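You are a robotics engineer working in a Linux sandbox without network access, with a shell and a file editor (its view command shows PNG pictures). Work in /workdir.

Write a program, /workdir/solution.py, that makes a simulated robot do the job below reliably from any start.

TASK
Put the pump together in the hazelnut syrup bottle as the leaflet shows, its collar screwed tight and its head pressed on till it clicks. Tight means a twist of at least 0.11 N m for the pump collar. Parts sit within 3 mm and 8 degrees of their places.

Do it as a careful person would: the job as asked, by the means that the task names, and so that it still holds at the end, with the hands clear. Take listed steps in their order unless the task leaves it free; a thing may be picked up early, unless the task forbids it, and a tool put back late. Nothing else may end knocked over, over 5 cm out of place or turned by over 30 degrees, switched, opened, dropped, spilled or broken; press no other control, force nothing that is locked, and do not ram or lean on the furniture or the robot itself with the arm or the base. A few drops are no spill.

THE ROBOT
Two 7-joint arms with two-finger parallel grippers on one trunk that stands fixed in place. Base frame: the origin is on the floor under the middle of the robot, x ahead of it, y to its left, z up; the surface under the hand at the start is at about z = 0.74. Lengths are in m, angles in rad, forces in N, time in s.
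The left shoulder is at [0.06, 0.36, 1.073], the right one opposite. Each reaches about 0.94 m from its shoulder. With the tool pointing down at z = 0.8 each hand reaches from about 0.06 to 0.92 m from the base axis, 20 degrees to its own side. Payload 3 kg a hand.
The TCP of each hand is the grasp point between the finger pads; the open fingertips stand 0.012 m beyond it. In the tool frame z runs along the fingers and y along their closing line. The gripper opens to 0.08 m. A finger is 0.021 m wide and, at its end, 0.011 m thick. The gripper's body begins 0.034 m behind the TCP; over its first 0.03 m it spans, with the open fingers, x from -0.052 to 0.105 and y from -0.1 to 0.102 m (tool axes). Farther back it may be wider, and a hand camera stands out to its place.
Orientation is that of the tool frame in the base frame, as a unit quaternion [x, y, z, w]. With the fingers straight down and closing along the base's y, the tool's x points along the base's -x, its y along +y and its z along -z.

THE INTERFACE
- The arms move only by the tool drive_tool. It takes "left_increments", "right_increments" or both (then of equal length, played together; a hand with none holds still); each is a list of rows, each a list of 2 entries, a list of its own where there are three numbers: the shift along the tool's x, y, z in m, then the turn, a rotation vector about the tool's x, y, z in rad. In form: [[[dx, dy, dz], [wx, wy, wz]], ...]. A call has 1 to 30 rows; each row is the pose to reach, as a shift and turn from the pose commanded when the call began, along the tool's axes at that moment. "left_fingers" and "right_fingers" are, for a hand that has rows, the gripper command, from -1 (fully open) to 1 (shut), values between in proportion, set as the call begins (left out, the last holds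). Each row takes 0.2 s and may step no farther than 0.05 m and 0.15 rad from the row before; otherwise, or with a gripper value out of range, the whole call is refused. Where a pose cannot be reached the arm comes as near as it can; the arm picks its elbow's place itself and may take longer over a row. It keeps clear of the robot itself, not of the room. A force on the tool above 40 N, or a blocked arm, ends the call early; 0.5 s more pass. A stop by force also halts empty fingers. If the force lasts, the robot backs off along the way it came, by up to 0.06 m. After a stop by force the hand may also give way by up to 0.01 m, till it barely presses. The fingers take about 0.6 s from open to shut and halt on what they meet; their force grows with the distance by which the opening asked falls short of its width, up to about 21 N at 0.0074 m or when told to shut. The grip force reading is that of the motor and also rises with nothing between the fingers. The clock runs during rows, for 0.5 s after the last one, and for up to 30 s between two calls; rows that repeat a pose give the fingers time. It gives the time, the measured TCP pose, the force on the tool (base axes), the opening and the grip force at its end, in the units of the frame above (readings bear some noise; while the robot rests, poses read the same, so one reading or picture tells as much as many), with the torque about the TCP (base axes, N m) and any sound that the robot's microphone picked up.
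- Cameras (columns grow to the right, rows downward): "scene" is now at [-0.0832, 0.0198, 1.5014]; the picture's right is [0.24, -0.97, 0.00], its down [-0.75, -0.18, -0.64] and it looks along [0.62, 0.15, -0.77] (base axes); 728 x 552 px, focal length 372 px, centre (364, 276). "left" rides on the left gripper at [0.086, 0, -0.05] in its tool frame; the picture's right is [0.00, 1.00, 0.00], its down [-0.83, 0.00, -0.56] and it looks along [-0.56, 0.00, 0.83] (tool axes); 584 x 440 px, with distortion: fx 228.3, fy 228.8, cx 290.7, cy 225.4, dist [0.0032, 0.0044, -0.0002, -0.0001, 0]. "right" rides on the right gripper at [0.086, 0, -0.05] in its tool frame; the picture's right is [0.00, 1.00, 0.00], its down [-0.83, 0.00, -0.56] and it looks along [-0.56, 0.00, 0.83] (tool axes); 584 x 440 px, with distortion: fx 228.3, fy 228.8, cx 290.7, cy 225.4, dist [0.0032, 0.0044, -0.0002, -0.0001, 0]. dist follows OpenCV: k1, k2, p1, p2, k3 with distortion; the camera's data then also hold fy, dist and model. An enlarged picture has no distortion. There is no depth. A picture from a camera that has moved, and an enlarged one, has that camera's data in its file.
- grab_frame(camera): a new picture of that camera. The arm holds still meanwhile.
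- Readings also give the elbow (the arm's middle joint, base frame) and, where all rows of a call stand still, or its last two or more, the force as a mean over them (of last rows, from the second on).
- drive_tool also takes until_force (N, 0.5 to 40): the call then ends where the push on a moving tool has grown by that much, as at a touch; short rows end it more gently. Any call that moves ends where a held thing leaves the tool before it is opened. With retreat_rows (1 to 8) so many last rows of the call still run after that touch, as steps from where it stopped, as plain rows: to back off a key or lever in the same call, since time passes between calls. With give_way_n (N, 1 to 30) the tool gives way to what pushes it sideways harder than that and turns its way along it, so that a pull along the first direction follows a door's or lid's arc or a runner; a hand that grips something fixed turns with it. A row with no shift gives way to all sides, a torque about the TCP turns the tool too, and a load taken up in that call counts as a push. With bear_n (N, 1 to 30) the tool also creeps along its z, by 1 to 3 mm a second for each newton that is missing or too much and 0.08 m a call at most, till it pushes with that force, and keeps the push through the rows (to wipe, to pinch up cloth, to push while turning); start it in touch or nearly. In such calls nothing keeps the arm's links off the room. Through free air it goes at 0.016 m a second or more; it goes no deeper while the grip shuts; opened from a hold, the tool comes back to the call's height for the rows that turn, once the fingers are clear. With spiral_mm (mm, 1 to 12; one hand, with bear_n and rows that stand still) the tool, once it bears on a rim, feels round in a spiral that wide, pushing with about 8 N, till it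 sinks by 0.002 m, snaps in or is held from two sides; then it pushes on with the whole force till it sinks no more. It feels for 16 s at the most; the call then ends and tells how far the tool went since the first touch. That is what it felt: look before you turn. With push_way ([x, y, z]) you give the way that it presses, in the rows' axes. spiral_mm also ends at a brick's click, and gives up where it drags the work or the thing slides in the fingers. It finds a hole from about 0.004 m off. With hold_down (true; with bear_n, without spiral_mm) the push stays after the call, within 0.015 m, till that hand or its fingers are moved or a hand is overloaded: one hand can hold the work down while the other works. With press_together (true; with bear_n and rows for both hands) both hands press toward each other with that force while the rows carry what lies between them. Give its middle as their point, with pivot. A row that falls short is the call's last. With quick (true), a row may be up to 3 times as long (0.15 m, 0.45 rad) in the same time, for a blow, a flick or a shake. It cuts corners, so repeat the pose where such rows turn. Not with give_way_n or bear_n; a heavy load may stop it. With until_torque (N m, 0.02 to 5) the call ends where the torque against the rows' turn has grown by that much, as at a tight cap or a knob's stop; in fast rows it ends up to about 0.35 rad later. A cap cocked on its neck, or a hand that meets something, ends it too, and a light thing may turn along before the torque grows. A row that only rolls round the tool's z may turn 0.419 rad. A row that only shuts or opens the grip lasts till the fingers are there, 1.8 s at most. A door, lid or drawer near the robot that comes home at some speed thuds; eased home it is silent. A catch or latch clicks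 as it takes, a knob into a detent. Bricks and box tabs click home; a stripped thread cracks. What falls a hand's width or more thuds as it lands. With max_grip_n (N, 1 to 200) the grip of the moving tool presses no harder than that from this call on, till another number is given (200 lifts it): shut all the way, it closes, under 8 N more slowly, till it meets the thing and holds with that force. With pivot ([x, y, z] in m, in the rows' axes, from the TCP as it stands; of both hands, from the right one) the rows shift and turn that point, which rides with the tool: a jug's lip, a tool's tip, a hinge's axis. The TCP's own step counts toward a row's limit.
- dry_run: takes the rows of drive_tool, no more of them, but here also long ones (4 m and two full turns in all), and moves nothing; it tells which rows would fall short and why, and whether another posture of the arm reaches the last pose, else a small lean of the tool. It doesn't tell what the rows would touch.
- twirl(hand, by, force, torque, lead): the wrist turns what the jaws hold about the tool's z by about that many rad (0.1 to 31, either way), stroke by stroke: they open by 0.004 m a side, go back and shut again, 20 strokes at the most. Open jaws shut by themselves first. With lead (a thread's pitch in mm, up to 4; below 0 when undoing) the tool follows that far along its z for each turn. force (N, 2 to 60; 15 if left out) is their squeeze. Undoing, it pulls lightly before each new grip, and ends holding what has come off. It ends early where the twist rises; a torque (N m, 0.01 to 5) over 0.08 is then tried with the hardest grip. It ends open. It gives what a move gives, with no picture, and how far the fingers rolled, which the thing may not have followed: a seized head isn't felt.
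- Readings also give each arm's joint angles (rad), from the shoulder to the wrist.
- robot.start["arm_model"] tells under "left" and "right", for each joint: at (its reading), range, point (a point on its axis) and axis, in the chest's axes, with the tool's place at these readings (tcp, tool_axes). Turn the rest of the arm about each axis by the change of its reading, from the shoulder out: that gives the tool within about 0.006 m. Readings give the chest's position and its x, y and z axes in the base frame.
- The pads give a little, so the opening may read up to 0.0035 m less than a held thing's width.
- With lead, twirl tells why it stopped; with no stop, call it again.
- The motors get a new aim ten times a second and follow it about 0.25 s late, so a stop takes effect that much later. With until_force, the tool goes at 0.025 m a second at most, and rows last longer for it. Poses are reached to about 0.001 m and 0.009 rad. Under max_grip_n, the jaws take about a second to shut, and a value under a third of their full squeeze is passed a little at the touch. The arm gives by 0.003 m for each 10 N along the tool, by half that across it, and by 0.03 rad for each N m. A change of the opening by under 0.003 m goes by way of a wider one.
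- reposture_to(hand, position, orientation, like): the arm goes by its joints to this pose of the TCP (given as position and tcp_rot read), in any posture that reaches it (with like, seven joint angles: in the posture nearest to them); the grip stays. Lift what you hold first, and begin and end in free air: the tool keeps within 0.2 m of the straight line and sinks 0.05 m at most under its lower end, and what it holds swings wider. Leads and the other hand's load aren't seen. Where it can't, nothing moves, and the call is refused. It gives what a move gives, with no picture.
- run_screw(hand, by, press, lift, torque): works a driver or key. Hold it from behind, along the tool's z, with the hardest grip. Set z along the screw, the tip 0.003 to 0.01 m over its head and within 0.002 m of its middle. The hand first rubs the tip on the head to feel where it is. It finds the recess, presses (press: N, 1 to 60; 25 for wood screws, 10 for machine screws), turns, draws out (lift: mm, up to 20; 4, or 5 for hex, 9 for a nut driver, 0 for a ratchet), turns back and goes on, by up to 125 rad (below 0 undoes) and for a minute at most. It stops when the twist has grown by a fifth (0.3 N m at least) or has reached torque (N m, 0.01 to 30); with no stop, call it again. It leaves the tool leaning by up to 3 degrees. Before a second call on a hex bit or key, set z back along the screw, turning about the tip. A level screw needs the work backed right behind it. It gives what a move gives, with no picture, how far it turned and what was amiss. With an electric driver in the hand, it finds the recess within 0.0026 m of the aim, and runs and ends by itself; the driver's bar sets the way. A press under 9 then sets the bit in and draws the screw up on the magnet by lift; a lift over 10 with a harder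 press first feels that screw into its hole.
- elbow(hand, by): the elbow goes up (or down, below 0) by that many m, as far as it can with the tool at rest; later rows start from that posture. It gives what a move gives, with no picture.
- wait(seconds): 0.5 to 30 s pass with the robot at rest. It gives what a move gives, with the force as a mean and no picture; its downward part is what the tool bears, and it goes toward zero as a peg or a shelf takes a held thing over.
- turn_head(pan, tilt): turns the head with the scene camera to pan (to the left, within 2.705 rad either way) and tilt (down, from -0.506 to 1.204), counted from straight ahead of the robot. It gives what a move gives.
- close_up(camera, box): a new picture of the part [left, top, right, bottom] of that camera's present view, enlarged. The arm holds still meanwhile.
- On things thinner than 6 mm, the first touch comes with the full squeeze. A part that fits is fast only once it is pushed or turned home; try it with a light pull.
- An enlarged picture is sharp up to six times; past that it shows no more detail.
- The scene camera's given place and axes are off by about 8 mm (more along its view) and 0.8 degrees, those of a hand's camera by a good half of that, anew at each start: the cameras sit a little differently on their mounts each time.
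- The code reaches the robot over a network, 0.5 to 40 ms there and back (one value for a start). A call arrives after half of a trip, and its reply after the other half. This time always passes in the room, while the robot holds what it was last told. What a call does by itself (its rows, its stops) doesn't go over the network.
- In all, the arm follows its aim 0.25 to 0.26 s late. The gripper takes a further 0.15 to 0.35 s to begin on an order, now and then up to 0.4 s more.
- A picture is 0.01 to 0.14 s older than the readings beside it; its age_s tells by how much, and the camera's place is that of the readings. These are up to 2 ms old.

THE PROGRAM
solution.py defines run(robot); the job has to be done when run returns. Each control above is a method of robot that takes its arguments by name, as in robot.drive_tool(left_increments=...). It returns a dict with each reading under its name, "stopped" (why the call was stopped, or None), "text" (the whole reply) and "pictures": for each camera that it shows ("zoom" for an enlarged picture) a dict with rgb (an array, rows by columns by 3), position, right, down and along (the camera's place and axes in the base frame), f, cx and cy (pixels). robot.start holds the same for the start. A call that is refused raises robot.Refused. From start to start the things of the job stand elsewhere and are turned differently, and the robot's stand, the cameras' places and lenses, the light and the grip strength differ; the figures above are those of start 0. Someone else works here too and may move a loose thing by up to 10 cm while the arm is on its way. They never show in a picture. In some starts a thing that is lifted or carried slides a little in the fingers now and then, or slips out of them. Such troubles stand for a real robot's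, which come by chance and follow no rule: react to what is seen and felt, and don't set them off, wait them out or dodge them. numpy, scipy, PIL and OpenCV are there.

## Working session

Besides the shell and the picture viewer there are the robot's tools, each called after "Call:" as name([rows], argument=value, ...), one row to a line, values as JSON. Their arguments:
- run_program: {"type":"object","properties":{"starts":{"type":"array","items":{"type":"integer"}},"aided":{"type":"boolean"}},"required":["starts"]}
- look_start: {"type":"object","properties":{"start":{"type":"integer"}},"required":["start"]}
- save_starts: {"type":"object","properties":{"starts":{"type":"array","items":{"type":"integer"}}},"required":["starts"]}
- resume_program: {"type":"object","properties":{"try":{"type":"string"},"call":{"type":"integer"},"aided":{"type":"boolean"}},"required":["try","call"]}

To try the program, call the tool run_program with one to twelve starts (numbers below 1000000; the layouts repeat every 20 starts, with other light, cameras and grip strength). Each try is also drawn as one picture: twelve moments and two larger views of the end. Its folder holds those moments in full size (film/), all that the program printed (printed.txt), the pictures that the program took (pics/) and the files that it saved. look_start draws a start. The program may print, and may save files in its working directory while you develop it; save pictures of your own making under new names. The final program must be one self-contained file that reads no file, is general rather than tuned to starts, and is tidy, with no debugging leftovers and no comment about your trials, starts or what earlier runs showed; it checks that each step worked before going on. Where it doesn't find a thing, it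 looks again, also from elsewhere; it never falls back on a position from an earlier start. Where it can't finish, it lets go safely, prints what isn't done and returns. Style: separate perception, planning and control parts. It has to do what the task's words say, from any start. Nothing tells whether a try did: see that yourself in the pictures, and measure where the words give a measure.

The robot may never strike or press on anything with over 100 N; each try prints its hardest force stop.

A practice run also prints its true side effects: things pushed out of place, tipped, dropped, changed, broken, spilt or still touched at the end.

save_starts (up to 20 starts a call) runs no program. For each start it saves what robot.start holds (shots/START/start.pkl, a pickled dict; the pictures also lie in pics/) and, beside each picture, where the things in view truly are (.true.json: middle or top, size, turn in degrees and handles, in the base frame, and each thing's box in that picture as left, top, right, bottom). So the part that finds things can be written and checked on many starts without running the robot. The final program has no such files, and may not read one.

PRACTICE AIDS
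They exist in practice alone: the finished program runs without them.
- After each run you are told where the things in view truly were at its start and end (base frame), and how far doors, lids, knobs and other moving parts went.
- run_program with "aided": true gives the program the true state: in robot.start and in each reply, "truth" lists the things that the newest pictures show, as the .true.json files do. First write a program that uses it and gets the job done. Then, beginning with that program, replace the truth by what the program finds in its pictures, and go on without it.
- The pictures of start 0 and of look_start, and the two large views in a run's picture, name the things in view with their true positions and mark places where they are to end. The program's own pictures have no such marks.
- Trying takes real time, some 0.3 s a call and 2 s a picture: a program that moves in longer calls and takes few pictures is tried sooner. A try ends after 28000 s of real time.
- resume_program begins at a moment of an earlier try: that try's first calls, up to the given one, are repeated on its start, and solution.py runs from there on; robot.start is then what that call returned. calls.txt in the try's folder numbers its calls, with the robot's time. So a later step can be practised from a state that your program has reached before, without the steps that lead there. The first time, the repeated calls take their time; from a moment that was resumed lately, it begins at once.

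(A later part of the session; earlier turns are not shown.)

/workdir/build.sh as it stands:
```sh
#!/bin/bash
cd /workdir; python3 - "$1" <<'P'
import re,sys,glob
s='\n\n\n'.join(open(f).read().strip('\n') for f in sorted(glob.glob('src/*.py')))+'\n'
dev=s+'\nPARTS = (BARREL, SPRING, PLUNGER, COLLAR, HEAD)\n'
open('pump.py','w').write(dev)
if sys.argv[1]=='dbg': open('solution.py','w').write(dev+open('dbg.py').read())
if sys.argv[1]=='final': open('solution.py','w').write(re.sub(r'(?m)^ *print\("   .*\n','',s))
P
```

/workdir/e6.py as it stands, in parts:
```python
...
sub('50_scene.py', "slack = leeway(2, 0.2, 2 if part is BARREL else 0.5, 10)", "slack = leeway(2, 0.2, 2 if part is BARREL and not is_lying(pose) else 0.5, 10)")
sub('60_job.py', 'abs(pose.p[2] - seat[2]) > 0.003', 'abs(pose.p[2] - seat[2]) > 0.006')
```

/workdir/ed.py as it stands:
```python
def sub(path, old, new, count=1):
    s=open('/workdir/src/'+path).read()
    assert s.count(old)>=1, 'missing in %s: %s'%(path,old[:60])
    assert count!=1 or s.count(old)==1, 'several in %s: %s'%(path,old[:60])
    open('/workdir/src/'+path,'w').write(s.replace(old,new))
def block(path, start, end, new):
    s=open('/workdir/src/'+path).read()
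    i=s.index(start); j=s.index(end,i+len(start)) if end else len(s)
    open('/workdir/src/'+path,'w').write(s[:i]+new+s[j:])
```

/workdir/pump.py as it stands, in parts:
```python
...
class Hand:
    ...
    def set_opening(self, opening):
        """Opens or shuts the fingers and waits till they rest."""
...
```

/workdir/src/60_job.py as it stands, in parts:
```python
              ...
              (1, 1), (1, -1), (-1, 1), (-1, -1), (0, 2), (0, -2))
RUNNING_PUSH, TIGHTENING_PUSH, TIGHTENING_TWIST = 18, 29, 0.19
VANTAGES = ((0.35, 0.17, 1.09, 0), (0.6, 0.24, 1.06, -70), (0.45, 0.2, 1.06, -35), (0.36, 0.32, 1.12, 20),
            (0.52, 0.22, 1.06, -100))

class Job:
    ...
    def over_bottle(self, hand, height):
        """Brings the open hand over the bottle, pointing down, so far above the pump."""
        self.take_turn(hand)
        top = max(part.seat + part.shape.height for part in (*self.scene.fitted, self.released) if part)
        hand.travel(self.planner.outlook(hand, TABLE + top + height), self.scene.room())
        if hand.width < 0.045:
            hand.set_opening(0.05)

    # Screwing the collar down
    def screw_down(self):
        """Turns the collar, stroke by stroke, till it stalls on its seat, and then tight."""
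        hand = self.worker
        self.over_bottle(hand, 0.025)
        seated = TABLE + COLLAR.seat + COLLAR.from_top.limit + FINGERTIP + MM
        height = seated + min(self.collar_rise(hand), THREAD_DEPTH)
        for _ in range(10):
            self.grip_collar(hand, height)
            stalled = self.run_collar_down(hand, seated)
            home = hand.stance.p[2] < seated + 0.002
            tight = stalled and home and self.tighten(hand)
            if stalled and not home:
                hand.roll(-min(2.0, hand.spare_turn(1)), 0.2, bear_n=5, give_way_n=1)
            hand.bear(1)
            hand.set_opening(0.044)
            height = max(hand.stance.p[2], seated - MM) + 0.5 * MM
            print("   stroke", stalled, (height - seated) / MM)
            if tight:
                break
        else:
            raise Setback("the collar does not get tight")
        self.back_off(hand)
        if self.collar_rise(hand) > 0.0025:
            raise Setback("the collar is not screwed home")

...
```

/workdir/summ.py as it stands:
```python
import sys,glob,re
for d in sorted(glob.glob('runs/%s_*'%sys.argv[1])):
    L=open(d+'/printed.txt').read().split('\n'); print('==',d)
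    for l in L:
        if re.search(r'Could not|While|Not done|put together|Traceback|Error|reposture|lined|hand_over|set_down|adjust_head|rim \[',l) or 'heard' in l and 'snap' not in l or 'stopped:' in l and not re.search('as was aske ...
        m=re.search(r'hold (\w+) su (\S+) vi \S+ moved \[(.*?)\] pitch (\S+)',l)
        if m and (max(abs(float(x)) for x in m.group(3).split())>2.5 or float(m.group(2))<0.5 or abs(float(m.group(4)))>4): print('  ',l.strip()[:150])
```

Call:
run_program(starts=[16,26,30,37])

```text
start 16: the program ran to its end; ended at 695 s after 502 calls; force stops 0; side effects: none; picture: runs/052_start16/film.png
truly, at the start (base frame, m): hazelnut syrup bottle middle [0.446, -0.13, 0.812], turned 107.0 degrees; pump barrel middle [0.574, 0.067, 0.825], turned -82.0 degrees; pump spring middle [0.523, 0.167, 0.758], turned 176.0 degrees; pump plunger middle [0.508, -0.044, 0.767], turned -127.0 degrees; pump collar middle [0.415, 0.007, 0.756], turned 35.0 degrees; pump head middle [0.658, -0.003, 0.753], turned 102.0 degrees; drying stand middle [0.585, -0.01, 0.773], turned -82.0 degrees; pump leaflet middle [0.876, -0.081, 0.873], turned -98.0 degrees
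truly, at the end (base frame, m): hazelnut syrup bottle middle [0.443, -0.133, 0.812], turned 111.0 degrees; pump barrel middle [0.443, -0.133, 0.824], turned -80.0 degrees; pump plunger middle [0.442, -0.133, 0.906], turned 32.0 degrees; pump collar middle [0.443, -0.133, 0.887], turned 47.0 degrees; pump head middle [0.461, -0.126, 0.933], turned 111.0 degrees; bean funnel middle [0.53, 0.63, 0.873], turned -90.0 degrees; blue espresso cup middle [0.44, -0.69, 0.771], turned -85.0 degrees; worn burr middle [0.46, 0.46, 0.752], turned -70.0 degrees
                                                                                                                                                                                                                                                                                                                                                                                                                                                                                                                                                                                                                                                                                                                                                                                                                                                                                                                                                                                                                                                                                                                                                                                                                                                                                                                                                                                                                                                                                                                                                                                                                                                                                                                                                                                                                                                                                                                   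                                                                                                                                                                                                                                                                                                                                                                                                                                                                                                                                                                                                                                                                               .

start 26: the program ran to its end; ended at 526 s after 397 calls; force stops 0; side effects: none; picture: runs/052_start26/film.png
truly, at the start (base frame, m): hazelnut syrup bottle middle [0.391, -0.079, 0.812], turned 172.0 degrees; pump barrel middle [0.585, 0.035, 0.825], turned -101.0 degrees; pump spring middle [0.311, 0.162, 0.758], turned 168.0 degrees; pump plunger middle [0.476, -0.15, 0.767], turned -31.0 degrees; pump collar middle [0.452, 0.203, 0.756], turned -46.0 degrees; pump head middle [0.299, 0.079, 0.753], turned 178.0 degrees; pump leaflet middle [0.782, -0.027, 0.873], turned -92.0 degrees; drying stand middle [0.57, -0.042, 0.773], turned -101.0 degrees; scrap tray middle [0.51, 0.51, 0.754], turned -90.0 degrees
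truly, at the end (base frame, m): hazelnut syrup bottle middle [0.391, -0.076, 0.812], turned 174.0 degrees; pump barrel middle [0.391, -0.076, 0.824], turned -95.0 degrees; pump plunger middle [0.391, -0.077, 0.906], turned -24.0 degrees; pump collar middle [0.391, -0.076, 0.888], turned -40.0 degrees; pump head middle [0.393, -0.057, 0.933], turned 174.0 degrees; bean funnel middle [0.43, 0.68, 0.873], turned -90.0 degrees; blue espresso cup middle [0.34, -0.64, 0.771], turned -85.0 degrees; worn burr middle [0.36, 0.51, 0.752], turned -70.0 degrees; green espresso cup middle [0.455, -0.635, 0.771], turned -110.0 degrees; scrap tray middle [0.51, 0.51, 0.754], turned -90.0 degrees; red espresso cup middle [0.33, -0.75, 0.771], turned -78.0 degrees; yellow espresso cup middle [0.445, -0.745, 0.771], turned -65.0 degrees
                                                                                                                                                                                                                                                                                                                                                                                                                                                                                                                                                                                                                                                                                                                                                                                                                                                                                                                                                                                                                                                                                                                                                                                                                                                                                                                                                                                                                                                                                                                                                                                                                              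                                                                                                                                                                                                                                                                                                                                                                                                                                                                                                                                                                                                                                                                                                                                                                                                                                                                                                                                                                    .

start 30: the program ran to its end; ended at 442 s after 340 calls; force stops 0; side effects: pump plunger on the floor; picture: runs/052_start30/film.png
truly, at the start (base frame, m): hazelnut syrup bottle middle [0.304, -0.064, 0.812], turned 19.0 degrees; pump barrel middle [0.505, 0.162, 0.825], turned -68.0 degrees; pump spring middle [0.288, 0.03, 0.758], turned 81.0 degrees; pump plunger middle [0.271, 0.133, 0.767], turned 67.0 degrees; pump collar middle [0.45, -0.139, 0.756], turned 122.0 degrees; pump head middle [0.372, 0.046, 0.753], turned 123.0 degrees; pump leaflet middle [0.779, -0.052, 0.873], turned -94.0 degrees; drying stand middle [0.534, 0.089, 0.773], turned -68.0 degrees; green espresso cup middle [0.455, -0.585, 0.771], turned -110.0 degrees; milk portion middle [0.55, -0.635, 0.753], turned -60.0 degrees; blue espresso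 cup middle [0.34, -0.59, 0.771], turned -85.0 degrees
truly, at the end (base frame, m): hazelnut syrup bottle middle [0.304, -0.064, 0.812], turned 20.0 degrees; pump barrel middle [0.304, -0.064, 0.824], turned -68.0 degrees; pump collar middle [0.45, -0.139, 0.756], turned 122.0 degrees; pump head middle [0.372, 0.046, 0.753], turned 123.0 degrees; bean funnel middle [0.43, 0.73, 0.873], turned -90.0 degrees; blue espresso cup middle [0.34, -0.59, 0.771], turned -85.0 degrees; green espresso cup middle [0.455, -0.585, 0.771], turned -110.0 degrees; worn burr middle [0.36, 0.56, 0.752], turned -70.0 degrees; red espresso cup middle [0.33, -0.7, 0.771], turned -78.0 degrees; yellow espresso cup middle [0.445, -0.695, 0.771], turned -65.0 degrees; scrap tray middle [0.51, 0.56, 0.754], turned -90.0 degrees; milk portion middle [0.55, -0.635, 0.753], turned -60.0 degrees
                                                                                                                                                                                                                                                                                                                                                                                                                                                                                                                                                                                                                                                                                                                                                                                                                                                                                                                                                                                                                                                                                                                                                                                                                                                                                                                                                                                                                                                                                                                                                                            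                                                                                                                                                                                                                                                                                                                                                                                                                                                                                                                                                                                                                                                                                                                                                                                                                                                                                                                                                                                                                      .

start 37: the program ran to its end; ended at 713 s after 516 calls; force stops 0; side effects: none; picture: runs/052_start37/film.png
truly, at the start (base frame, m): hazelnut syrup bottle middle [0.493, -0.122, 0.812], turned -18.0 degrees; pump barrel middle [0.642, 0.123, 0.825], turned -79.0 degrees; pump spring middle [0.688, 0.12, 0.758], turned 44.0 degrees; pump plunger middle [0.647, -0.073, 0.767], turned -87.0 degrees; pump collar middle [0.489, 0.085, 0.756], turned -6.0 degrees; pump head middle [0.47, -0.03, 0.753], turned -156.0 degrees; drying stand middle [0.657, 0.046, 0.773], turned -79.0 degrees
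truly, at the end (base frame, m): hazelnut syrup bottle middle [0.494, -0.122, 0.812], turned -13.0 degrees; pump barrel middle [0.494, -0.122, 0.824], turned -84.0 degrees; pump plunger middle [0.494, -0.122, 0.906], turned 60.0 degrees; pump collar middle [0.494, -0.122, 0.888], turned 109.0 degrees; pump head middle [0.49, -0.141, 0.933], turned -13.0 degrees; bean funnel middle [0.58, 0.73, 0.873], turned -90.0 degrees; blue espresso cup middle [0.49, -0.59, 0.771], turned -85.0 degrees; worn burr middle [0.51, 0.56, 0.752], turned -70.0 degrees; red espresso cup middle [0.48, -0.7, 0.771], turned -78.0 degrees
                                                                                                                                                                                                                                                                                                                                                                                                                                                                                                                                                                                                                                                                                                                                                                                                                                                                                                                                                                                                                                                                                                                                                                                                                                                                                                                                                                                                                                                                                                                                                                                                                                                                                                                                                                                                                                                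                                                                                                                                                                                                                                                                                                                                                                                                                                                                                                                                                                                                                                                                                                                                                  .
```

```bash
cd /workdir && python3 summ.py 052; grep -n "install \['plunger" runs/052_start30/printed.txt | head -2; awk "/install \['plunger/{f=1} f" runs/052_start30/printed.txt | head -50 | cut -c1-200
```

```text
== runs/052_start16
   Could not press on the head yet: the head is not where it was
   [349] ['heard: thud']
   Could not press on the head yet: PRACTICE DROP head
   [394] hold head su 0.49 vi 0.44 moved [-2.16  0.08  1.29] pitch -1.9 w 16.1 at [ 443.7 -130.9  965.8]
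   rim [-0.49 -0.12 -0.4 ]
   rim [-0.09  0.9  -0.4 ]
   rim [-0.17  0.48 -0.41]
   rim [-0.28  0.18 -0.61]
   rim [-0.55 -0.21 -0.4 ]
   lined [0.22 1.11 0.  ] -158.8913792393154 2.9751763187884666
   [458 t=640 real=986] adjust_head ['right', '', '', '', '']
   lined [1.31 0.34 0.  ] -60.10055298940995 3.14146617913525
   [479 t=668 real=1017] adjust_head ['right', '', '', '', '']
   lined [ 0.11 -0.64  0.  ] -0.5081540180513752 1.8856669589693968
   The pump is put together.
== runs/052_start26
   [195] ['heard: thud']
   Could not put on the collar yet: PRACTICE DROP collar
   lined [-1.15  0.02  0.  ] -0.5298670370125229 2.901705500473825
   The pump is put together.
== runs/052_start30
   [149] ['heard: thud, thud']
   [149] stopped: stopped in row 12 (right hand): the held thing left the tool; the commanded pose is now th
   <travel failed> right [ 0.3  -0.06  0.98] [0.   0.29 0.  ] joints [ 0.31 -0.36  0.65  2.66  0.3   0.79  0.71] the right hand was stopped: stopped in r
   Could not put in the plunger yet: the right hand was stopped: stopped in row 12 (right hand): the held thing left the tool; the commanded pose is now 
   Could not put in the plunger yet: found no plunger
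   Could not put in the plunger yet: found no plunger
   Could not put in the plunger yet: found no plunger
   Could not put in the plunger yet: found no plunger
   Could not put in the plunger yet: found no plunger
   Could not put in the plunger yet: found no plunger
   Not done: put in the plunger, put on the collar, screw the collar tight, find the label, press on the head, line up the spout
== runs/052_start37
   [220] ['heard: thud']
   Could not put on the collar yet: PRACTICE DROP collar
   [263 t=349 real=595] hand_over ['right']
   Could not screw the collar tight yet: the bottle is not where it was
   lined [0.51 3.29 0.  ] 144.10747707288473 6.614312954137663
   [471 t=655 real=1050] adjust_head ['left', '', '', '', '']
   lined [-0.08  0.42  0.  ] 42.45643431376653 2.3367413030144184
   [491 t=679 real=1086] adjust_head ['left', '', '', '', '']
   lined [ 0.14 -0.54  0.  ] 0.16853690094844961 0.5320728177427071
   The pump is put together.
```

```bash
cd /workdir && grep -n "" runs/052_start30/printed.txt | sed -n 20,75p | cut -c1-200; sed -n 135,152p runs/052_start30/calls.txt; ls runs/052_start30 | head -60
```

```text
20:      [78] stopped: stopped in row 8 (left hand): the force on the tool changed by as much as was asked; the c
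21:   short 1.453146873299782 [-0.9  1.3 -0.3]
22:  [81 t=95 real=213] confirm_seat ['barrel']
23:    [85] track bottle su 0.64 vi 1.00 moved [ 0.46 -0.07 -0.06] at [303.7 -64.1 739.9]
24:    [86] track barrel su 0.81 vi 0.55 moved [0.56 0.56 1.05] at [305.3 -63.6 750.6]
25:Done: put in the barrel
26:  <state 86>
27:  [86 t=98 real=221] grasp ['spring', 'left', '']
28:     -> left p [287.5   31.17 773.38] yaw -75 lean 0 open 31 margin 1
29:    [91] track spring su 0.66 vi 1.00 moved [-0.8  -1.18  0.01] at [286.7  30.2 740. ]
30:    [94] track spring su 0.65 vi 1.00 moved [ 0.26 -0.38  0.04] at [287.   29.8 740.1]
31:  [105 t=123 real=253] insert ['left']
32:    [107] hold spring su 0.63 vi 0.96 moved [-0.81 -0.1   0.57] pitch -0.3 w 14.0 at [305.9 -63.  926.3]
33:    [108] track bottle su 0.82 vi 0.78 moved [-0.77  0.07 -0.04] at [303. -64. 740.]
34:    [109] track barrel su 0.75 vi 0.55 moved [-0.46 -1.69  0.11] at [304.1 -65.2 750.6]
35:   short 0.1378470985233804 [ 0.5 -0.2 -0.4]
36:  [121 t=142 real=293] confirm_seat ['spring']
37:    [126] track barrel su 0.90 vi 0.81 moved [-0.55  1.01  0.3 ] at [303.5 -64.2 750.9]
38:   coils 0.5242455
39:Done: put in the spring
40:  <state 126>
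41:  [126 t=146 real=298] grasp ['plunger', 'left', '']
42:     -> right p [270.6  134.16 786.87] yaw 0 lean 0 open 26 margin 1
43:    [134] track plunger su 0.97 vi 1.00 moved [ 0.28 -1.12  0.11] at [270.8 132.9 740.2]
44:    [137] track plunger su 1.00 vi 1.00 moved [0.3  0.21 0.26] at [271.1 133.1 740.4]
45:  [148 t=178 real=332] insert ['right']
46:      [149] ['heard: thud, thud']
47:      [149] stopped: stopped in row 12 (right hand): the held thing left the tool; the commanded pose is now th
48:  <travel failed> right [ 0.3  -0.06  0.98] [0.   0.29 0.  ] joints [ 0.31 -0.36  0.65  2.66  0.3   0.79  0.71] the right hand was stopped: stopped in row 12 (right hand): the held thing left the t
49:Could not put in the plunger yet: the right hand was stopped: stopped in row 12 (right hand): the held thing left the tool; the commanded pose is now the measured one
50:  <state 149>
51:  [149 t=181 real=336] recover []
52:    [163] track drying stand su 0.91 vi 1.00 moved [-1.5   1.11  0.93] at [502.4 161.5 740.5]
53:    [164] track bottle su 0.74 vi 0.76 moved [ 0.15 -0.39 -0.18] at [303.1 -64.4 739.8]
54:    [165] track head su 0.74 vi 1.00 moved [ 0.06  0.02 -0.13] at [355.   35.  739.6]
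55:    [166] track collar su 0.87 vi 1.00 moved [-0.68 -0.26 -0.13] at [ 449.  -139.4  739.8]
56:  <state 166>
57:Could not put in the plunger yet: found no plunger
58:  <state 186>
59:  [186 t=226 real=404] recover []
60:    [193] track drying stand su 0.91 vi 1.00 moved [-1.67  1.01  0.95] at [502.2 161.4 740.5]
61:    [194] track bottle su 0.76 vi 0.77 moved [ 0.06 -0.46 -0.17] at [303.  -64.5 739.8]
62:    [195] track head su 0.75 vi 1.00 moved [-0.02 -0.02 -0.13] at [354.9  34.9 739.6]
63:    [196] track collar su 0.87 vi 1.00 moved [-0.84 -0.23 -0.13] at [ 448.8 -139.4  739.8]
64:  <state 196>
65:Could not put in the plunger yet: found no plunger
66:  <state 216>
67:  [216 t=268 real=462] recover []
68:    [223] track drying stand su 0.91 vi 1.00 moved [-1.21  0.91  0.9 ] at [502.7 161.3 740.5]
69:    [224] track bottle su 0.72 vi 0.75 moved [ 0.29 -0.53 -0.17] at [303.3 -64.6 739.8]
70:    [225] track head su 0.75 vi 1.00 moved [ 0.18 -0.09 -0.13] at [355.1  34.9 739.6]
71:    [226] track collar su 0.86 vi 1.00 moved [-0.58 -0.49 -0.13] at [ 449.1 -139.7  739.8]
72:  <state 226>
73:Could not put in the plunger yet: found no plunger
74:  <state 246>
75:  [246 t=309 real=511] recover []
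135 162.5 s drive_tool
136 167.2 s drive_tool
137 167.2 s close_up
138 168.1 s drive_tool
139 168.8 s drive_tool
140 169.5 s drive_tool
141 170.2 s drive_tool
142 170.9 s drive_tool
143 171.6 s drive_tool
144 173.2 s drive_tool
145 174.3 s drive_tool
146 175.4 s drive_tool
147 176.1 s drive_tool
148 177.8 s drive_tool
149 180.8 s drive_tool
150 181.9 s drive_tool
151 182.8 s drive_tool
152 183.5 s drive_tool
calls.txt
dbg_0025_stand.jpg
dbg_0026_stand.jpg
dbg_0046_barrel.jpg
dbg_0049_barrel.jpg
dbg_0062_hold.jpg
dbg_0063_bottle.jpg
dbg_0085_bottle.jpg
dbg_0086_barrel.jpg
dbg_0091_spring.jpg
dbg_0094_spring.jpg
dbg_0107_hold.jpg
dbg_0108_bottle.jpg
dbg_0109_barrel.jpg
dbg_0126_barrel.jpg
dbg_0134_plunger.jpg
dbg_0137_plunger.jpg
dbg_0163_stand.jpg
dbg_0164_bottle.jpg
dbg_0165_head.jpg
dbg_0166_collar.jpg
dbg_0193_stand.jpg
dbg_0194_bottle.jpg
dbg_0195_head.jpg
dbg_0196_collar.jpg
dbg_0223_stand.jpg
dbg_0224_bottle.jpg
dbg_0225_head.jpg
dbg_0226_collar.jpg
dbg_0253_stand.jpg
dbg_0254_bottle.jpg
dbg_0255_head.jpg
dbg_0256_collar.jpg
dbg_0283_stand.jpg
dbg_0284_bottle.jpg
dbg_0285_head.jpg
dbg_0286_collar.jpg
dbg_0313_stand.jpg
dbg_0314_bottle.jpg
dbg_0315_head.jpg
dbg_0316_collar.jpg
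film
film.png
looks.pkl
pics
printed.txt
solution.py
states.pkl
```

```bash
cd /workdir && grep -n -B22 -A14 "the bottle is not where it was" runs/052_start37/printed.txt | cut -c1-190
```

```text
92-    [283] hold collar su 0.90 vi 0.82 moved [-0.26  0.11  1.12] pitch -0.3 w 27.6 at [ 494.2 -120.8  960.9]
93-    [284] track bottle su 0.78 vi 0.71 moved [-0.52  0.06 -0.07] at [ 491.8 -121.9  739.9]
94-    [285] track plunger su 0.97 vi 0.51 moved [-5.69 -1.71  0.21] at [ 489.6 -123.5  879.2]
95-      [296] stopped: stopped in row 3 (left hand): the force on the tool changed by as much as was asked; the c
96-   short 2.370853909088866 [-0.3  0.3  0. ]
97-  [299 t=403 real=681] confirm_seat ['collar']
98-    [303] track bottle su 0.67 vi 0.71 moved [-0.32  0.23 -0.06] at [ 491.5 -121.7  739.9]
99-    [304] track collar su 0.88 vi 0.89 moved [-0.69 -0.55  2.  ] at [ 491.8 -121.2  880. ]
100-Done: put on the collar
101-  <state 304>
102-  [304 t=406 real=687] screw_down []
103-    [306] track bottle su 0.85 vi 0.55 moved [-0.27  0.08 -0.09] at [ 491.2 -121.6  739.9]
104-    [307] track collar su 0.93 vi 0.88 moved [-0.56 -0.53  0.97] at [ 491.6 -121.1  880. ]
105-    [309] track bottle su 0.81 vi 0.55 moved [ 0.26 -0.1  -0.07] at [ 491.5 -121.7  739.9]
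106-   turn 5.131740000000001 0.3 5.098413581808761 4.4999999999999485 [ 0.2 -0.6 18. ] [-0.07  0.02 -0.05] [ 0. -0. -1.]
107-   turn 0.4107400000000004 0.3 0.3016646022023526 4.2999999999999705 [ 0.7 -0.4 17.7] [-0.03  0.01  0.02] [ 0. -0. -1.]
108-   stroke False 4.899999999999904
109-    [325] track bottle su 0.77 vi 0.58 moved [-0.01  0.61 -0.13] at [ 491.4 -121.1  739.9]
110-   turn 4.722740000000001 0.3 4.497304733633431 2.2999999999999687 [-0.6  0.1 17.8] [-0.09  0.03  0.  ] [ 0. -0. -1.]
111-   turn 0.5727400000000002 0.3 0.3004076928920618 2.0999999999999908 [ 1.8  0.  17.3] [-0.02  0.01  0.  ] [ 0. -0. -1.]
112-   stroke False 2.6999999999999247
113-    [340] track bottle su 0.27 vi 0.58 moved [-1.62  1.57 -0.01] at [ 489.8 -119.5  740. ]
114:Could not screw the collar tight yet: the bottle is not where it was
115-  <state 340>
116-  [340 t=462 real=775] recover []
117-    [351] track drying stand su 0.91 vi 1.00 moved [-0.97  0.29  0.24] at [639.9 122.5 739.6]
118-    [352] track bottle su 0.77 vi 0.63 moved [ 0.06 -0.45 -0.03] at [ 491.5 -121.5  740. ]
119-    [353] track head su 0.72 vi 1.00 moved [-2.34 -3.24 -0.09] at [475.3 -51.3 739.8]
120-  <state 353>
121-  [353 t=475 real=793] screw_down []
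122-    [356] track bottle su 0.82 vi 0.54 moved [ 2.1  -1.61 -0.06] at [ 493.5 -122.7  739.9]
123-    [357] track collar su 0.91 vi 0.87 moved [-1.37 -0.03  2.12] at [ 494.2 -122.7  877.1]
124-    [359] track bottle su 0.82 vi 0.55 moved [-0.41 -0.21 -0.09] at [ 493.1 -122.9  739.9]
125-   turn 5.08974 0.3 4.8011662824483 1.9000000000000128 [-1.2 -0.9 16.6] [-0.07  0.03  0.01] [ 0.   -0.01 -1.  ]
126-   turn 0.6577400000000002 0.3 0.6012295343512135 1.5999999999999348 [ 1.1 -0.4 17.5] [ 0.11 -0.03 -0.02] [ 0.   -0.01 -1.  ]
127-   stroke False 2.0999999999998797
128-    [373] track bottle su 0.82 vi 0.55 moved [-0.27  0.18 -0.09] at [ 492.9 -122.7  739.9]
```

```bash
cd /workdir && python3 - <<'E'
import cv2,numpy as np
ims=[cv2.resize(cv2.imread('runs/052_start37/dbg_%s_bottle.jpg'%n),(640,482)) for n in ('0325','0340')]
cv2.imwrite('pics/m.jpg',np.hstack(ims))
E
```

```text
(no output)
```

View /workdir/pics/m.jpg

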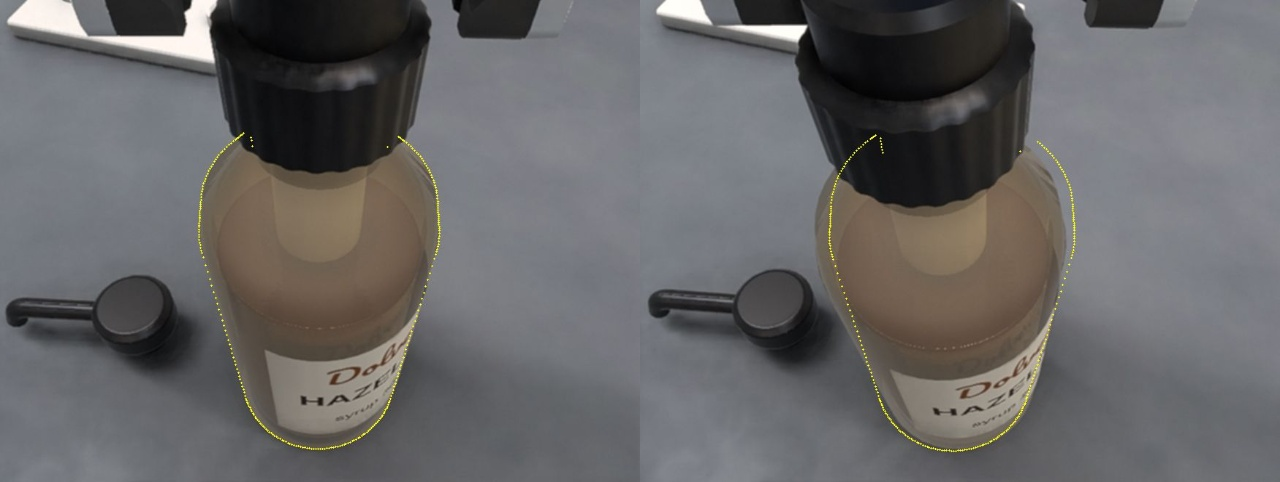

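```bash
cd /workdir && grep -l "screw the collar tight yet" runs/*/printed.txt | tr '\n' ' '; echo; grep -h "screw the collar tight yet" runs/0[3-5]*/printed.txt | cut -c1-120 | sort | uniq -c; sed -n 322,343p runs/052_start37/calls.txt; cat res.py
```

```text
runs/018_start23/printed.txt runs/018_start24/printed.txt runs/019_start28/printed.txt runs/052_start37/printed.txt 
      1 Could not screw the collar tight yet: the bottle is not where it was
322 427.2 s drive_tool
323 432.1 s drive_tool
324 436.6 s drive_tool
325 436.6 s close_up
326 437.8 s drive_tool
327 438.5 s drive_tool
328 439.2 s drive_tool
329 439.9 s drive_tool
330 441.6 s drive_tool
331 442.3 s drive_tool
332 444.4 s drive_tool
333 448.1 s drive_tool
334 448.8 s drive_tool
335 450.9 s drive_tool
336 452.0 s drive_tool
337 452.8 s drive_tool
338 457.7 s drive_tool
339 462.0 s drive_tool
340 462.1 s close_up
341 463.8 s drive_tool
342 464.5 s drive_tool
343 467.8 s drive_tool
import sys,pickle,base64,subprocess
run,n=sys.argv[1],int(sys.argv[2]); S=[]
with open('runs/%s/states.pkl'%run,'rb') as f:
    while True:
        try: S.append(pickle.load(f))
        except EOFError: break
st=[s for s in S if s[0]==n][0]
subprocess.run(['./build.sh','dbg'])
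open('solution.py','a').write('\nimport base64\n_STATE=_pickle.loads(base64.b64decode(%r))\n_RECOVER=%r\n'%(base64.b64encode(pickle.dumps(st)),len(sys.argv)>3))
```

```bash
cd /workdir && cat > solution.py <<'E'
import numpy as np
def run(robot):
    def show(tag,r):
        print(tag,r['time_s'],r['left_position'],r['left_width'],r['left_ft_force'],r['left_ft_torque'],[(t['name'][-6:],t['centre'],t['yaw'],t['tilt']) for t in r.get('truth') or [] if t['name'] in ('pump collar','hazelnut syrup bottle')])
    show('start',robot.start)
    show('look',robot.grab_frame(camera='left'))
    for k in range(1,9):
        show('roll',robot.drive_tool(left_increments=[[[0,0,0],[0,0,-0.115*j]] for j in range(1,6)]))
        show('look',robot.grab_frame(camera='left'))
E
```

```text
(no output)
```

Call:
resume_program(try="052_start37", call=337, aided=true)

```text
start 37: the program crashed; ended at 453 s after 1 calls; force stops 0; side effects: none; picture: runs/053_start37/film.png
truly, at the start (base frame, m): hazelnut syrup bottle middle [0.493, -0.122, 0.812], turned -18.0 degrees; pump barrel middle [0.642, 0.123, 0.825], turned -79.0 degrees; pump spring middle [0.688, 0.12, 0.758], turned 44.0 degrees; pump plunger middle [0.647, -0.073, 0.767], turned -87.0 degrees; pump collar middle [0.489, 0.085, 0.756], turned -6.0 degrees; pump head middle [0.47, -0.03, 0.753], turned -156.0 degrees; drying stand middle [0.657, 0.046, 0.773], turned -79.0 degrees
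truly, at the end (base frame, m): hazelnut syrup bottle middle [0.493, -0.122, 0.812], turned -18.0 degrees; pump barrel middle [0.492, -0.121, 0.824], turned -85.0 degrees; pump plunger middle [0.492, -0.121, 0.906], turned 23.0 degrees; pump collar middle [0.579, 0.029, 0.756], turned -15.0 degrees; pump head middle [0.469, -0.031, 0.753], turned -156.0 degrees; drying stand middle [0.657, 0.046, 0.773], turned -79.0 degrees; blue espresso cup middle [0.49, -0.59, 0.771], turned -85.0 degrees; red espresso cup middle [0.48, -0.7, 0.771], turned -78.0 degrees
start 452.8 [0.492, -0.1204, 0.9198] 0.0443 [0.8, -0.2, -0.8] [0.0, -0.02, -0.03] [('bottle', [0.493, -0.122, 0.812], -18.0, 0), ('collar', [0.579, 0.029, 0.756], -15.0, 0)]
Traceback (most recent call last):
  File "solution.py", line 6, in run
    show('look',robot.grab_frame(camera='left'))
    ~~~~^^^^^^^^^^^^^^^^^^^^^^^^^^^^^^^^^^^^^^^^
  File "solution.py", line 4, in show
    print(tag,r['time_s'],r['left_position'],r['left_width'],r['left_ft_force'],r['left_ft_torque'],[(t['name'][-6:],t['centre'],t['yaw'],t['tilt']) for t in r.get('truth') or [] if t['name'] in ('pump collar','hazelnut syrup bottle')])
              ~^^^^^^^^^^
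KeyError: 'time_s'
```

```bash
cd /workdir && python3 - <<'E'
from ed import *
sub('60_job.py','hand.set_opening(0.044)','hand.set_opening(WINDING_OPENING)',2)
sub('60_job.py','''RUNNING_PUSH, TIGHTENING_PUSH, TIGHTENING_TWIST = 18, 29, 0.19
''','''RUNNING_PUSH, TIGHTENING_PUSH, TIGHTENING_TWIST = 18, 29, 0.19
WINDING_OPENING = 0.052  # The fingers stand this far apart while they go round the collar.
''')
sub('60_job.py','''        if hand.width < 0.045:
            hand.set_opening(0.05)
''','''        if hand.width < WINDING_OPENING - 0.004:
            hand.set_opening(WINDING_OPENING)
''')
E
./build.sh final; awk 'length>120' solution.py; python3 -c "import solution"; wc -l solution.py; python3 -m pyflakes solution.py 2>/dev/null; grep -n "print(" solution.py
```

```text
2312 solution.py
1842:                    print(f"Could not {name} yet: {trouble}")
1845:            print(f"Done: {name}")
1855:                    print(f"While clearing the {hand.side} hand: {trouble}")
1856:        print("Not done: " + ", ".join(name for name, _ in self.steps) if self.steps else "The pump is put together.")
2311:        print(f"Gave up: {error!r}")
```

Call:
run_program(starts=[250,251,252,253,254,255,256,257,258,259])

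```text
start 250: the program ran to its end; ended at 647 s after 459 calls; force stops 0; side effects: none; picture: runs/054_start250/film.png
truly, at the start (base frame, m): hazelnut syrup bottle middle [0.304, -0.064, 0.812], turned 19.0 degrees; pump barrel middle [0.505, 0.161, 0.825], turned -68.0 degrees; pump spring middle [0.288, 0.03, 0.758], turned 81.0 degrees; pump plunger middle [0.271, 0.133, 0.767], turned 67.0 degrees; pump collar middle [0.45, -0.139, 0.756], turned 122.0 degrees; pump head middle [0.372, 0.045, 0.753], turned 123.0 degrees; drying stand middle [0.534, 0.089, 0.773], turned -68.0 degrees; pump leaflet middle [0.779, -0.053, 0.873], turned -94.0 degrees; green espresso cup middle [0.455, -0.585, 0.771], turned -110.0 degrees
truly, at the end (base frame, m): hazelnut syrup bottle middle [0.302, -0.067, 0.812], turned 24.0 degrees; pump barrel middle [0.302, -0.067, 0.824], turned -34.0 degrees; pump plunger middle [0.302, -0.067, 0.906], turned 62.0 degrees; pump collar middle [0.302, -0.067, 0.888], turned 130.0 degrees; pump head middle [0.31, -0.085, 0.933], turned 24.0 degrees; bean funnel middle [0.43, 0.73, 0.873], turned -90.0 degrees; blue espresso cup middle [0.34, -0.59, 0.771], turned -85.0 degrees; worn burr middle [0.36, 0.56, 0.752], turned -70.0 degrees; green espresso cup middle [0.455, -0.585, 0.771], turned -110.0 degrees; red espresso cup middle [0.33, -0.7, 0.771], turned -78.0 degrees; yellow espresso cup middle [0.445, -0.695, 0.771], turned -65.0 degrees; scrap tray middle [0.51, 0.56, 0.754], turned -90.0 degrees; milk portion middle [0.55, -0.635, 0.753], turned -60.0 degrees
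Done: find the things
Could not put in the barrel yet: the left hand was stopped: stopped in row 12 (left hand): the held thing left the tool; the commanded pose is now the measured one
Done: put in the barrel
Done: put in the spring
Done: put in the plunger
Done: put on the collar
Done: screw the collar tight
Done: find the label
Could not press on the head yet: the head is not where it was
Done: press on the head
Done: line up the spout
The pump is put together.

start 251: the program ran to its end; ended at 673 s after 488 calls; force stops 0; side effects: none; picture: runs/054_start251/film.png
truly, at the start (base frame, m): hazelnut syrup bottle middle [0.409, -0.203, 0.812], turned 158.0 degrees; pump barrel middle [0.448, 0.037, 0.825], turned -76.0 degrees; pump spring middle [0.506, -0.15, 0.758], turned 138.0 degrees; pump plunger middle [0.56, -0.102, 0.767], turned -15.0 degrees; pump collar middle [0.489, 0.112, 0.756], turned -120.0 degrees; pump head middle [0.353, -0.047, 0.753], turned -50.0 degrees; pump leaflet middle [0.754, -0.017, 0.873], turned -80.0 degrees; drying stand middle [0.467, -0.039, 0.773], turned -76.0 degrees
truly, at the end (base frame, m): hazelnut syrup bottle middle [0.407, -0.204, 0.812], turned 163.0 degrees; pump barrel middle [0.406, -0.204, 0.824], turned -72.0 degrees; pump plunger middle [0.406, -0.204, 0.906], turned 136.0 degrees; pump collar middle [0.407, -0.204, 0.888], turned -100.0 degrees; pump head middle [0.412, -0.186, 0.933], turned 162.0 degrees; bean funnel middle [0.43, 0.58, 0.873], turned -90.0 degrees; worn burr middle [0.36, 0.41, 0.752], turned -70.0 degrees; blue espresso cup middle [0.34, -0.74, 0.771], turned -85.0 degrees; green espresso cup middle [0.455, -0.735, 0.771], turned -110.0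 degrees; scrap tray middle [0.51, 0.41, 0.754], turned -90.0 degrees
Done: find the things
Done: put in the barrel
Done: put in the spring
Could not put in the plunger yet: the right hand was stopped: stopped in row 9 (right hand): the held thing left the tool; the commanded pose is now the measured one
Could not put in the plunger yet: the right hand was stopped: stopped in row 14 (right hand): the held thing left the tool; the commanded pose is now the measured one
Could not put in the plunger yet: the right hand was stopped: stopped in row 2 (right hand): the held thing left the tool; the commanded pose is now the measured one
Done: put in the plunger
Done: put on the collar
Done: screw the collar tight
Done: find the label
Done: press on the head
Done: line up the spout
The pump is put together.

start 252: the program ran to its end; ended at 427 s after 327 calls; force stops 0; side effects: none; picture: runs/054_start252/film.png
truly, at the start (base frame, m): hazelnut syrup bottle middle [0.495, -0.206, 0.812], turned -6.0 degrees; pump barrel middle [0.616, -0.009, 0.825], turned -79.0 degrees; pump spring middle [0.383, 0.128, 0.758], turned 166.0 degrees; pump plunger middle [0.603, 0.078, 0.767], turned 58.0 degrees; pump collar middle [0.366, -0.085, 0.756], turned -47.0 degrees; pump head middle [0.611, 0.171, 0.753], turned -179.0 degrees; drying stand middle [0.631, -0.086, 0.773], turned -79.0 degrees; green espresso cup middle [0.505, -0.685, 0.771], turned -110.0 degrees; pump leaflet middle [0.831, -0.047, 0.873], turned -98.0 degrees; blue espresso cup middle [0.39, -0.69, 0.771], turned -85.0 degrees; milk portion middle [0.6, -0.735, 0.753], turned -60.0 degrees; scrap tray middle [0.56, 0.46, 0.754], turned -90.0 degrees
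truly, at the end (base frame, m): hazelnut syrup bottle middle [0.493, -0.206, 0.812], turned -3.0 degrees; pump barrel middle [0.493, -0.206, 0.824], turned -76.0 degrees; pump spring middle [0.493, -0.206, 0.861], turned 170.0 degrees; pump plunger middle [0.493, -0.206, 0.906], turned 62.0 degrees; pump collar middle [0.493, -0.206, 0.888], turned -39.0 degrees; pump head middle [0.492, -0.225, 0.934], turned -3.0 degrees; bean funnel middle [0.48, 0.63, 0.873], turned -90.0 degrees; worn burr middle [0.41, 0.46, 0.752], turned -70.0 degrees; blue espresso cup middle [0.39, -0.69, 0.771], turned -85.0 degrees; green espresso cup middle [0.505, -0.685, 0.771], turned -110.0 degrees
Done: find the things
Done: put in the barrel
Done: put in the spring
Done: put in the plunger
Done: put on the collar
Done: screw the collar tight
Done: find the label
Done: press on the head
Done: line up the spout
The pump is put together.

start 253: the program ran to its end; ended at 488 s after 362 calls; force stops 0; side effects: none; picture: runs/054_start253/film.png
truly, at the start (base frame, m): hazelnut syrup bottle middle [0.375, -0.004, 0.812], turned -174.0 degrees; pump barrel middle [0.486, 0.094, 0.825], turned -88.0 degrees; pump spring middle [0.447, -0.188, 0.758], turned -150.0 degrees; pump plunger middle [0.397, -0.172, 0.767], turned -48.0 degrees; pump collar middle [0.417, 0.184, 0.756], turned 16.0 degrees; pump head middle [0.637, 0.001, 0.753], turned 134.0 degrees; scrap tray middle [0.56, 0.46, 0.754], turned -90.0 degrees; pump leaflet middle [0.787, 0.012, 0.873], turned -90.0 degrees; drying stand middle [0.489, 0.016, 0.773], turned -88.0 degrees
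truly, at the end (base frame, m): hazelnut syrup bottle middle [0.371, -0.003, 0.812], turned -173.0 degrees; pump barrel middle [0.371, -0.003, 0.824], turned -88.0 degrees; pump plunger middle [0.371, -0.003, 0.906], turned -45.0 degrees; pump collar middle [0.371, -0.003, 0.887], turned 11.0 degrees; pump head middle [0.369, 0.017, 0.934], turned -173.0 degrees; bean funnel middle [0.48, 0.63, 0.873], turned -90.0 degrees; blue espresso cup middle [0.39, -0.69, 0.771], turned -85.0 degrees; worn burr middle [0.41, 0.46, 0.752], turned -70.0 degrees; green espresso cup middle [0.505, -0.685, 0.771], turned -110.0 degrees
Done: find the things
Done: put in the barrel
Done: put in the spring
Done: put in the plunger
Done: put on the collar
Done: screw the collar tight
Done: find the label
Done: press on the head
Done: line up the spout
The pump is put together.

start 254: the program ran to its end; ended at 452 s after 345 calls; force stops 0; side effects: none; picture: runs/054_start254/film.png
truly, at the start (base frame, m): hazelnut syrup bottle middle [0.456, -0.218, 0.812], turned -93.0 degrees; pump barrel middle [0.552, -0.042, 0.825], turned -93.0 degrees; pump spring middle [0.482, -0.13, 0.758], turned -92.0 degrees; pump plunger middle [0.447, -0.15, 0.767], turned 9.0 degrees; pump collar middle [0.648, -0.181, 0.756], turned -6.0 degrees; pump head middle [0.486, 0.082, 0.753], turned -63.0 degrees; drying stand middle [0.548, -0.12, 0.773], turned -93.0 degrees
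truly, at the end (base frame, m): hazelnut syrup bottle middle [0.454, -0.22, 0.812], turned -88.0 degrees; pump barrel middle [0.454, -0.219, 0.824], turned -88.0 degrees; pump spring middle [0.455, -0.219, 0.861], turned -70.0 degrees; pump plunger middle [0.455, -0.219, 0.906], turned 9.0 degrees; pump collar middle [0.454, -0.22, 0.888], turned 4.0 degrees; pump head middle [0.435, -0.22, 0.933], turned -87.0 degrees; bean funnel middle [0.53, 0.58, 0.873], turned -90.0 degrees; worn burr middle [0.46, 0.41, 0.752], turned -70.0 degrees; blue espresso cup middle [0.44, -0.74, 0.771], turned -85.0 degrees
Done: find the things
Done: put in the barrel
Done: put in the spring
Done: put in the plunger
Done: put on the collar
Done: screw the collar tight
Done: find the label
Done: press on the head
Done: line up the spout
The pump is put together.

start 255: the program ran to its end; ended at 508 s after 381 calls; force stops 0; side effects: none; picture: runs/054_start255/film.png
truly, at the start (base frame, m): hazelnut syrup bottle middle [0.533, -0.1, 0.812], turned 147.0 degrees; pump barrel middle [0.635, 0.107, 0.825], turned -73.0 degrees; pump spring middle [0.429, -0.047, 0.758], turned 140.0 degrees; pump plunger middle [0.692, -0.018, 0.779], turned -28.0 degrees; pump collar middle [0.541, 0.205, 0.756], turned -11.0 degrees; pump head middle [0.391, 0.049, 0.753], turned -155.0 degrees; drying stand middle [0.658, 0.032, 0.773], turned -73.0 degrees; pump leaflet middle [0.878, -0.102, 0.873], turned -95.0 degrees
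truly, at the end (base frame, m): hazelnut syrup bottle middle [0.532, -0.098, 0.812], turned 155.0 degrees; pump barrel middle [0.531, -0.098, 0.824], turned -65.0 degrees; pump plunger middle [0.532, -0.098, 0.906], turned -21.0 degrees; pump collar middle [0.532, -0.098, 0.887], turned -3.0 degrees; pump head middle [0.54, -0.081, 0.933], turned 154.0 degrees; bean funnel middle [0.53, 0.68, 0.873], turned -90.0 degrees; blue espresso cup middle [0.44, -0.64, 0.771], turned -85.0 degrees; worn burr middle [0.46, 0.51, 0.752], turned -70.0 degrees; red espresso cup middle [0.43, -0.75, 0.771], turned -78.0 degrees; green espresso cup middle [0.555, -0.635, 0.771], turned -110.0 degrees
Done: find the things
Done: put in the barrel
Done: put in the spring
Done: put in the plunger
Done: put on the collar
Done: screw the collar tight
Done: find the label
Could not press on the head yet: the head is not where it was
Done: press on the head
Done: line up the spout
The pump is put together.

start 256: the program ran to its end; ended at 555 s after 389 calls; force stops 0; side effects: none; picture: runs/054_start256/film.png
truly, at the start (base frame, m): hazelnut syrup bottle middle [0.446, -0.13, 0.812], turned 107.0 degrees; pump barrel middle [0.574, 0.067, 0.825], turned -82.0 degrees; pump spring middle [0.523, 0.167, 0.758], turned 176.0 degrees; pump plunger middle [0.508, -0.044, 0.767], turned -127.0 degrees; pump collar middle [0.415, 0.007, 0.756], turned 35.0 degrees; pump head middle [0.658, -0.003, 0.753], turned 102.0 degrees; drying stand middle [0.585, -0.01, 0.773], turned -82.0 degrees
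truly, at the end (base frame, m): hazelnut syrup bottle middle [0.445, -0.134, 0.812], turned 108.0 degrees; pump barrel middle [0.445, -0.134, 0.824], turned -76.0 degrees; pump plunger middle [0.445, -0.134, 0.906], turned -123.0 degrees; pump collar middle [0.445, -0.134, 0.887], turned 36.0 degrees; pump head middle [0.463, -0.128, 0.933], turned 108.0 degrees; bean funnel middle [0.53, 0.63, 0.873], turned -90.0 degrees; blue espresso cup middle [0.44, -0.69, 0.771], turned -85.0 degrees; worn burr middle [0.46, 0.46, 0.752], turned -70.0 degrees
Done: find the things
Done: put in the barrel
Done: put in the spring
Done: put in the plunger
Could not put on the collar yet: the collar is not where it was
Done: put on the collar
Done: screw the collar tight
Done: find the label
Done: press on the head
Done: line up the spout
The pump is put together.

start 257: the program ran to its end; ended at 555 s after 406 calls; force stops 0; side effects: none; picture: runs/054_start257/film.png
truly, at the start (base frame, m): hazelnut syrup bottle middle [0.493, -0.122, 0.812], turned -18.0 degrees; pump barrel middle [0.642, 0.123, 0.825], turned -79.0 degrees; pump spring middle [0.688, 0.119, 0.758], turned 44.0 degrees; pump plunger middle [0.646, -0.073, 0.767], turned -87.0 degrees; pump collar middle [0.489, 0.085, 0.756], turned -6.0 degrees; pump head middle [0.47, -0.03, 0.753], turned -156.0 degrees; drying stand middle [0.657, 0.046, 0.773], turned -79.0 degrees; pump leaflet middle [0.917, 0.122, 0.873], turned -91.0 degrees
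truly, at the end (base frame, m): hazelnut syrup bottle middle [0.488, -0.124, 0.812], turned -18.0 degrees; pump barrel middle [0.488, -0.124, 0.824], turned -74.0 degrees; pump plunger middle [0.488, -0.124, 0.906], turned 56.0 degrees; pump collar middle [0.488, -0.124, 0.887], turned -5.0 degrees; pump head middle [0.482, -0.143, 0.933], turned -18.0 degrees; bean funnel middle [0.58, 0.73, 0.873], turned -90.0 degrees; blue espresso cup middle [0.49, -0.59, 0.771], turned -85.0 degrees; worn burr middle [0.51, 0.56, 0.752], turned -70.0 degrees; red espresso cup middle [0.48, -0.7, 0.771], turned -78.0 degrees
Done: find the things
Done: put in the barrel
Done: put in the spring
Done: put in the plunger
Done: put on the collar
Done: screw the collar tight
Done: find the label
Done: press on the head
Done: line up the spout
The pump is put together.

start 258: the program ran to its end; ended at 514 s after 358 calls; force stops 0; side effects: none; picture: runs/054_start258/film.png
truly, at the start (base frame, m): hazelnut syrup bottle middle [0.61, -0.26, 0.812], turned -135.0 degrees; pump barrel middle [0.541, 0.019, 0.825], turned -59.0 degrees; pump spring middle [0.483, -0.273, 0.758], turned -84.0 degrees; pump plunger middle [0.376, -0.112, 0.767], turned -117.0 degrees; pump collar middle [0.392, -0.256, 0.756], turned -93.0 degrees; pump head middle [0.403, 0.038, 0.753], turned 120.0 degrees; drying stand middle [0.581, -0.048, 0.773], turned -59.0 degrees
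truly, at the end (base frame, m): hazelnut syrup bottle middle [0.607, -0.261, 0.812], turned -131.0 degrees; pump barrel middle [0.606, -0.262, 0.824], turned -54.0 degrees; pump spring middle [0.606, -0.262, 0.861], turned -81.0 degrees; pump plunger middle [0.607, -0.261, 0.906], turned -115.0 degrees; pump collar middle [0.607, -0.261, 0.888], turned -85.0 degrees; pump head middle [0.592, -0.249, 0.933], turned -130.0 degrees; bean funnel middle [0.53, 0.58, 0.873], turned -90.0 degrees; worn burr middle [0.46, 0.41, 0.752], turned -70.0 degrees; blue espresso cup middle [0.44, -0.74, 0.771], turned -85.0 degrees
Done: find the things
Done: put in the barrel
Done: put in the spring
Done: put in the plunger
Done: put on the collar
Done: screw the collar tight
Done: find the label
Done: press on the head
Done: line up the spout
The pump is put together.

start 259: the program ran to its end; ended at 523 s after 363 calls; force stops 0; side effects: none; picture: runs/054_start259/film.png
truly, at the start (base frame, m): hazelnut syrup bottle middle [0.4, -0.096, 0.812], turned 53.0 degrees; pump barrel middle [0.472, 0.219, 0.825], turned -92.0 degrees; pump spring middle [0.493, 0.125, 0.77], turned -133.0 degrees; pump plunger middle [0.504, 0.173, 0.779], turned 120.0 degrees; pump collar middle [0.547, -0.052, 0.756], turned -89.0 degrees; pump head middle [0.583, 0.232, 0.753], turned -85.0 degrees; drying stand middle [0.47, 0.141, 0.773], turned -92.0 degrees; pump leaflet middle [0.778, -0.013, 0.873], turned -76.0 degrees
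truly, at the end (base frame, m): hazelnut syrup bottle middle [0.397, -0.098, 0.812], turned 60.0 degrees; pump barrel middle [0.396, -0.098, 0.824], turned -88.0 degrees; pump plunger middle [0.396, -0.098, 0.906], turned 127.0 degrees; pump collar middle [0.397, -0.098, 0.888], turned -78.0 degrees; pump head middle [0.413, -0.108, 0.933], turned 59.0 degrees; blue espresso cup middle [0.39, -0.64, 0.771], turned -85.0 degrees; worn burr middle [0.41, 0.51, 0.752], turned -70.0 degrees; green espresso cup middle [0.505, -0.635, 0.771], turned -110.0 degrees; red espresso cup middle [0.38, -0.75, 0.771], turned -78.0 degrees
Done: find the things
Done: put in the barrel
Done: put in the spring
Done: put in the plunger
Done: put on the collar
Done: screw the collar tight
Done: find the label
Done: press on the head
Done: line up the spout
The pump is put together.
```

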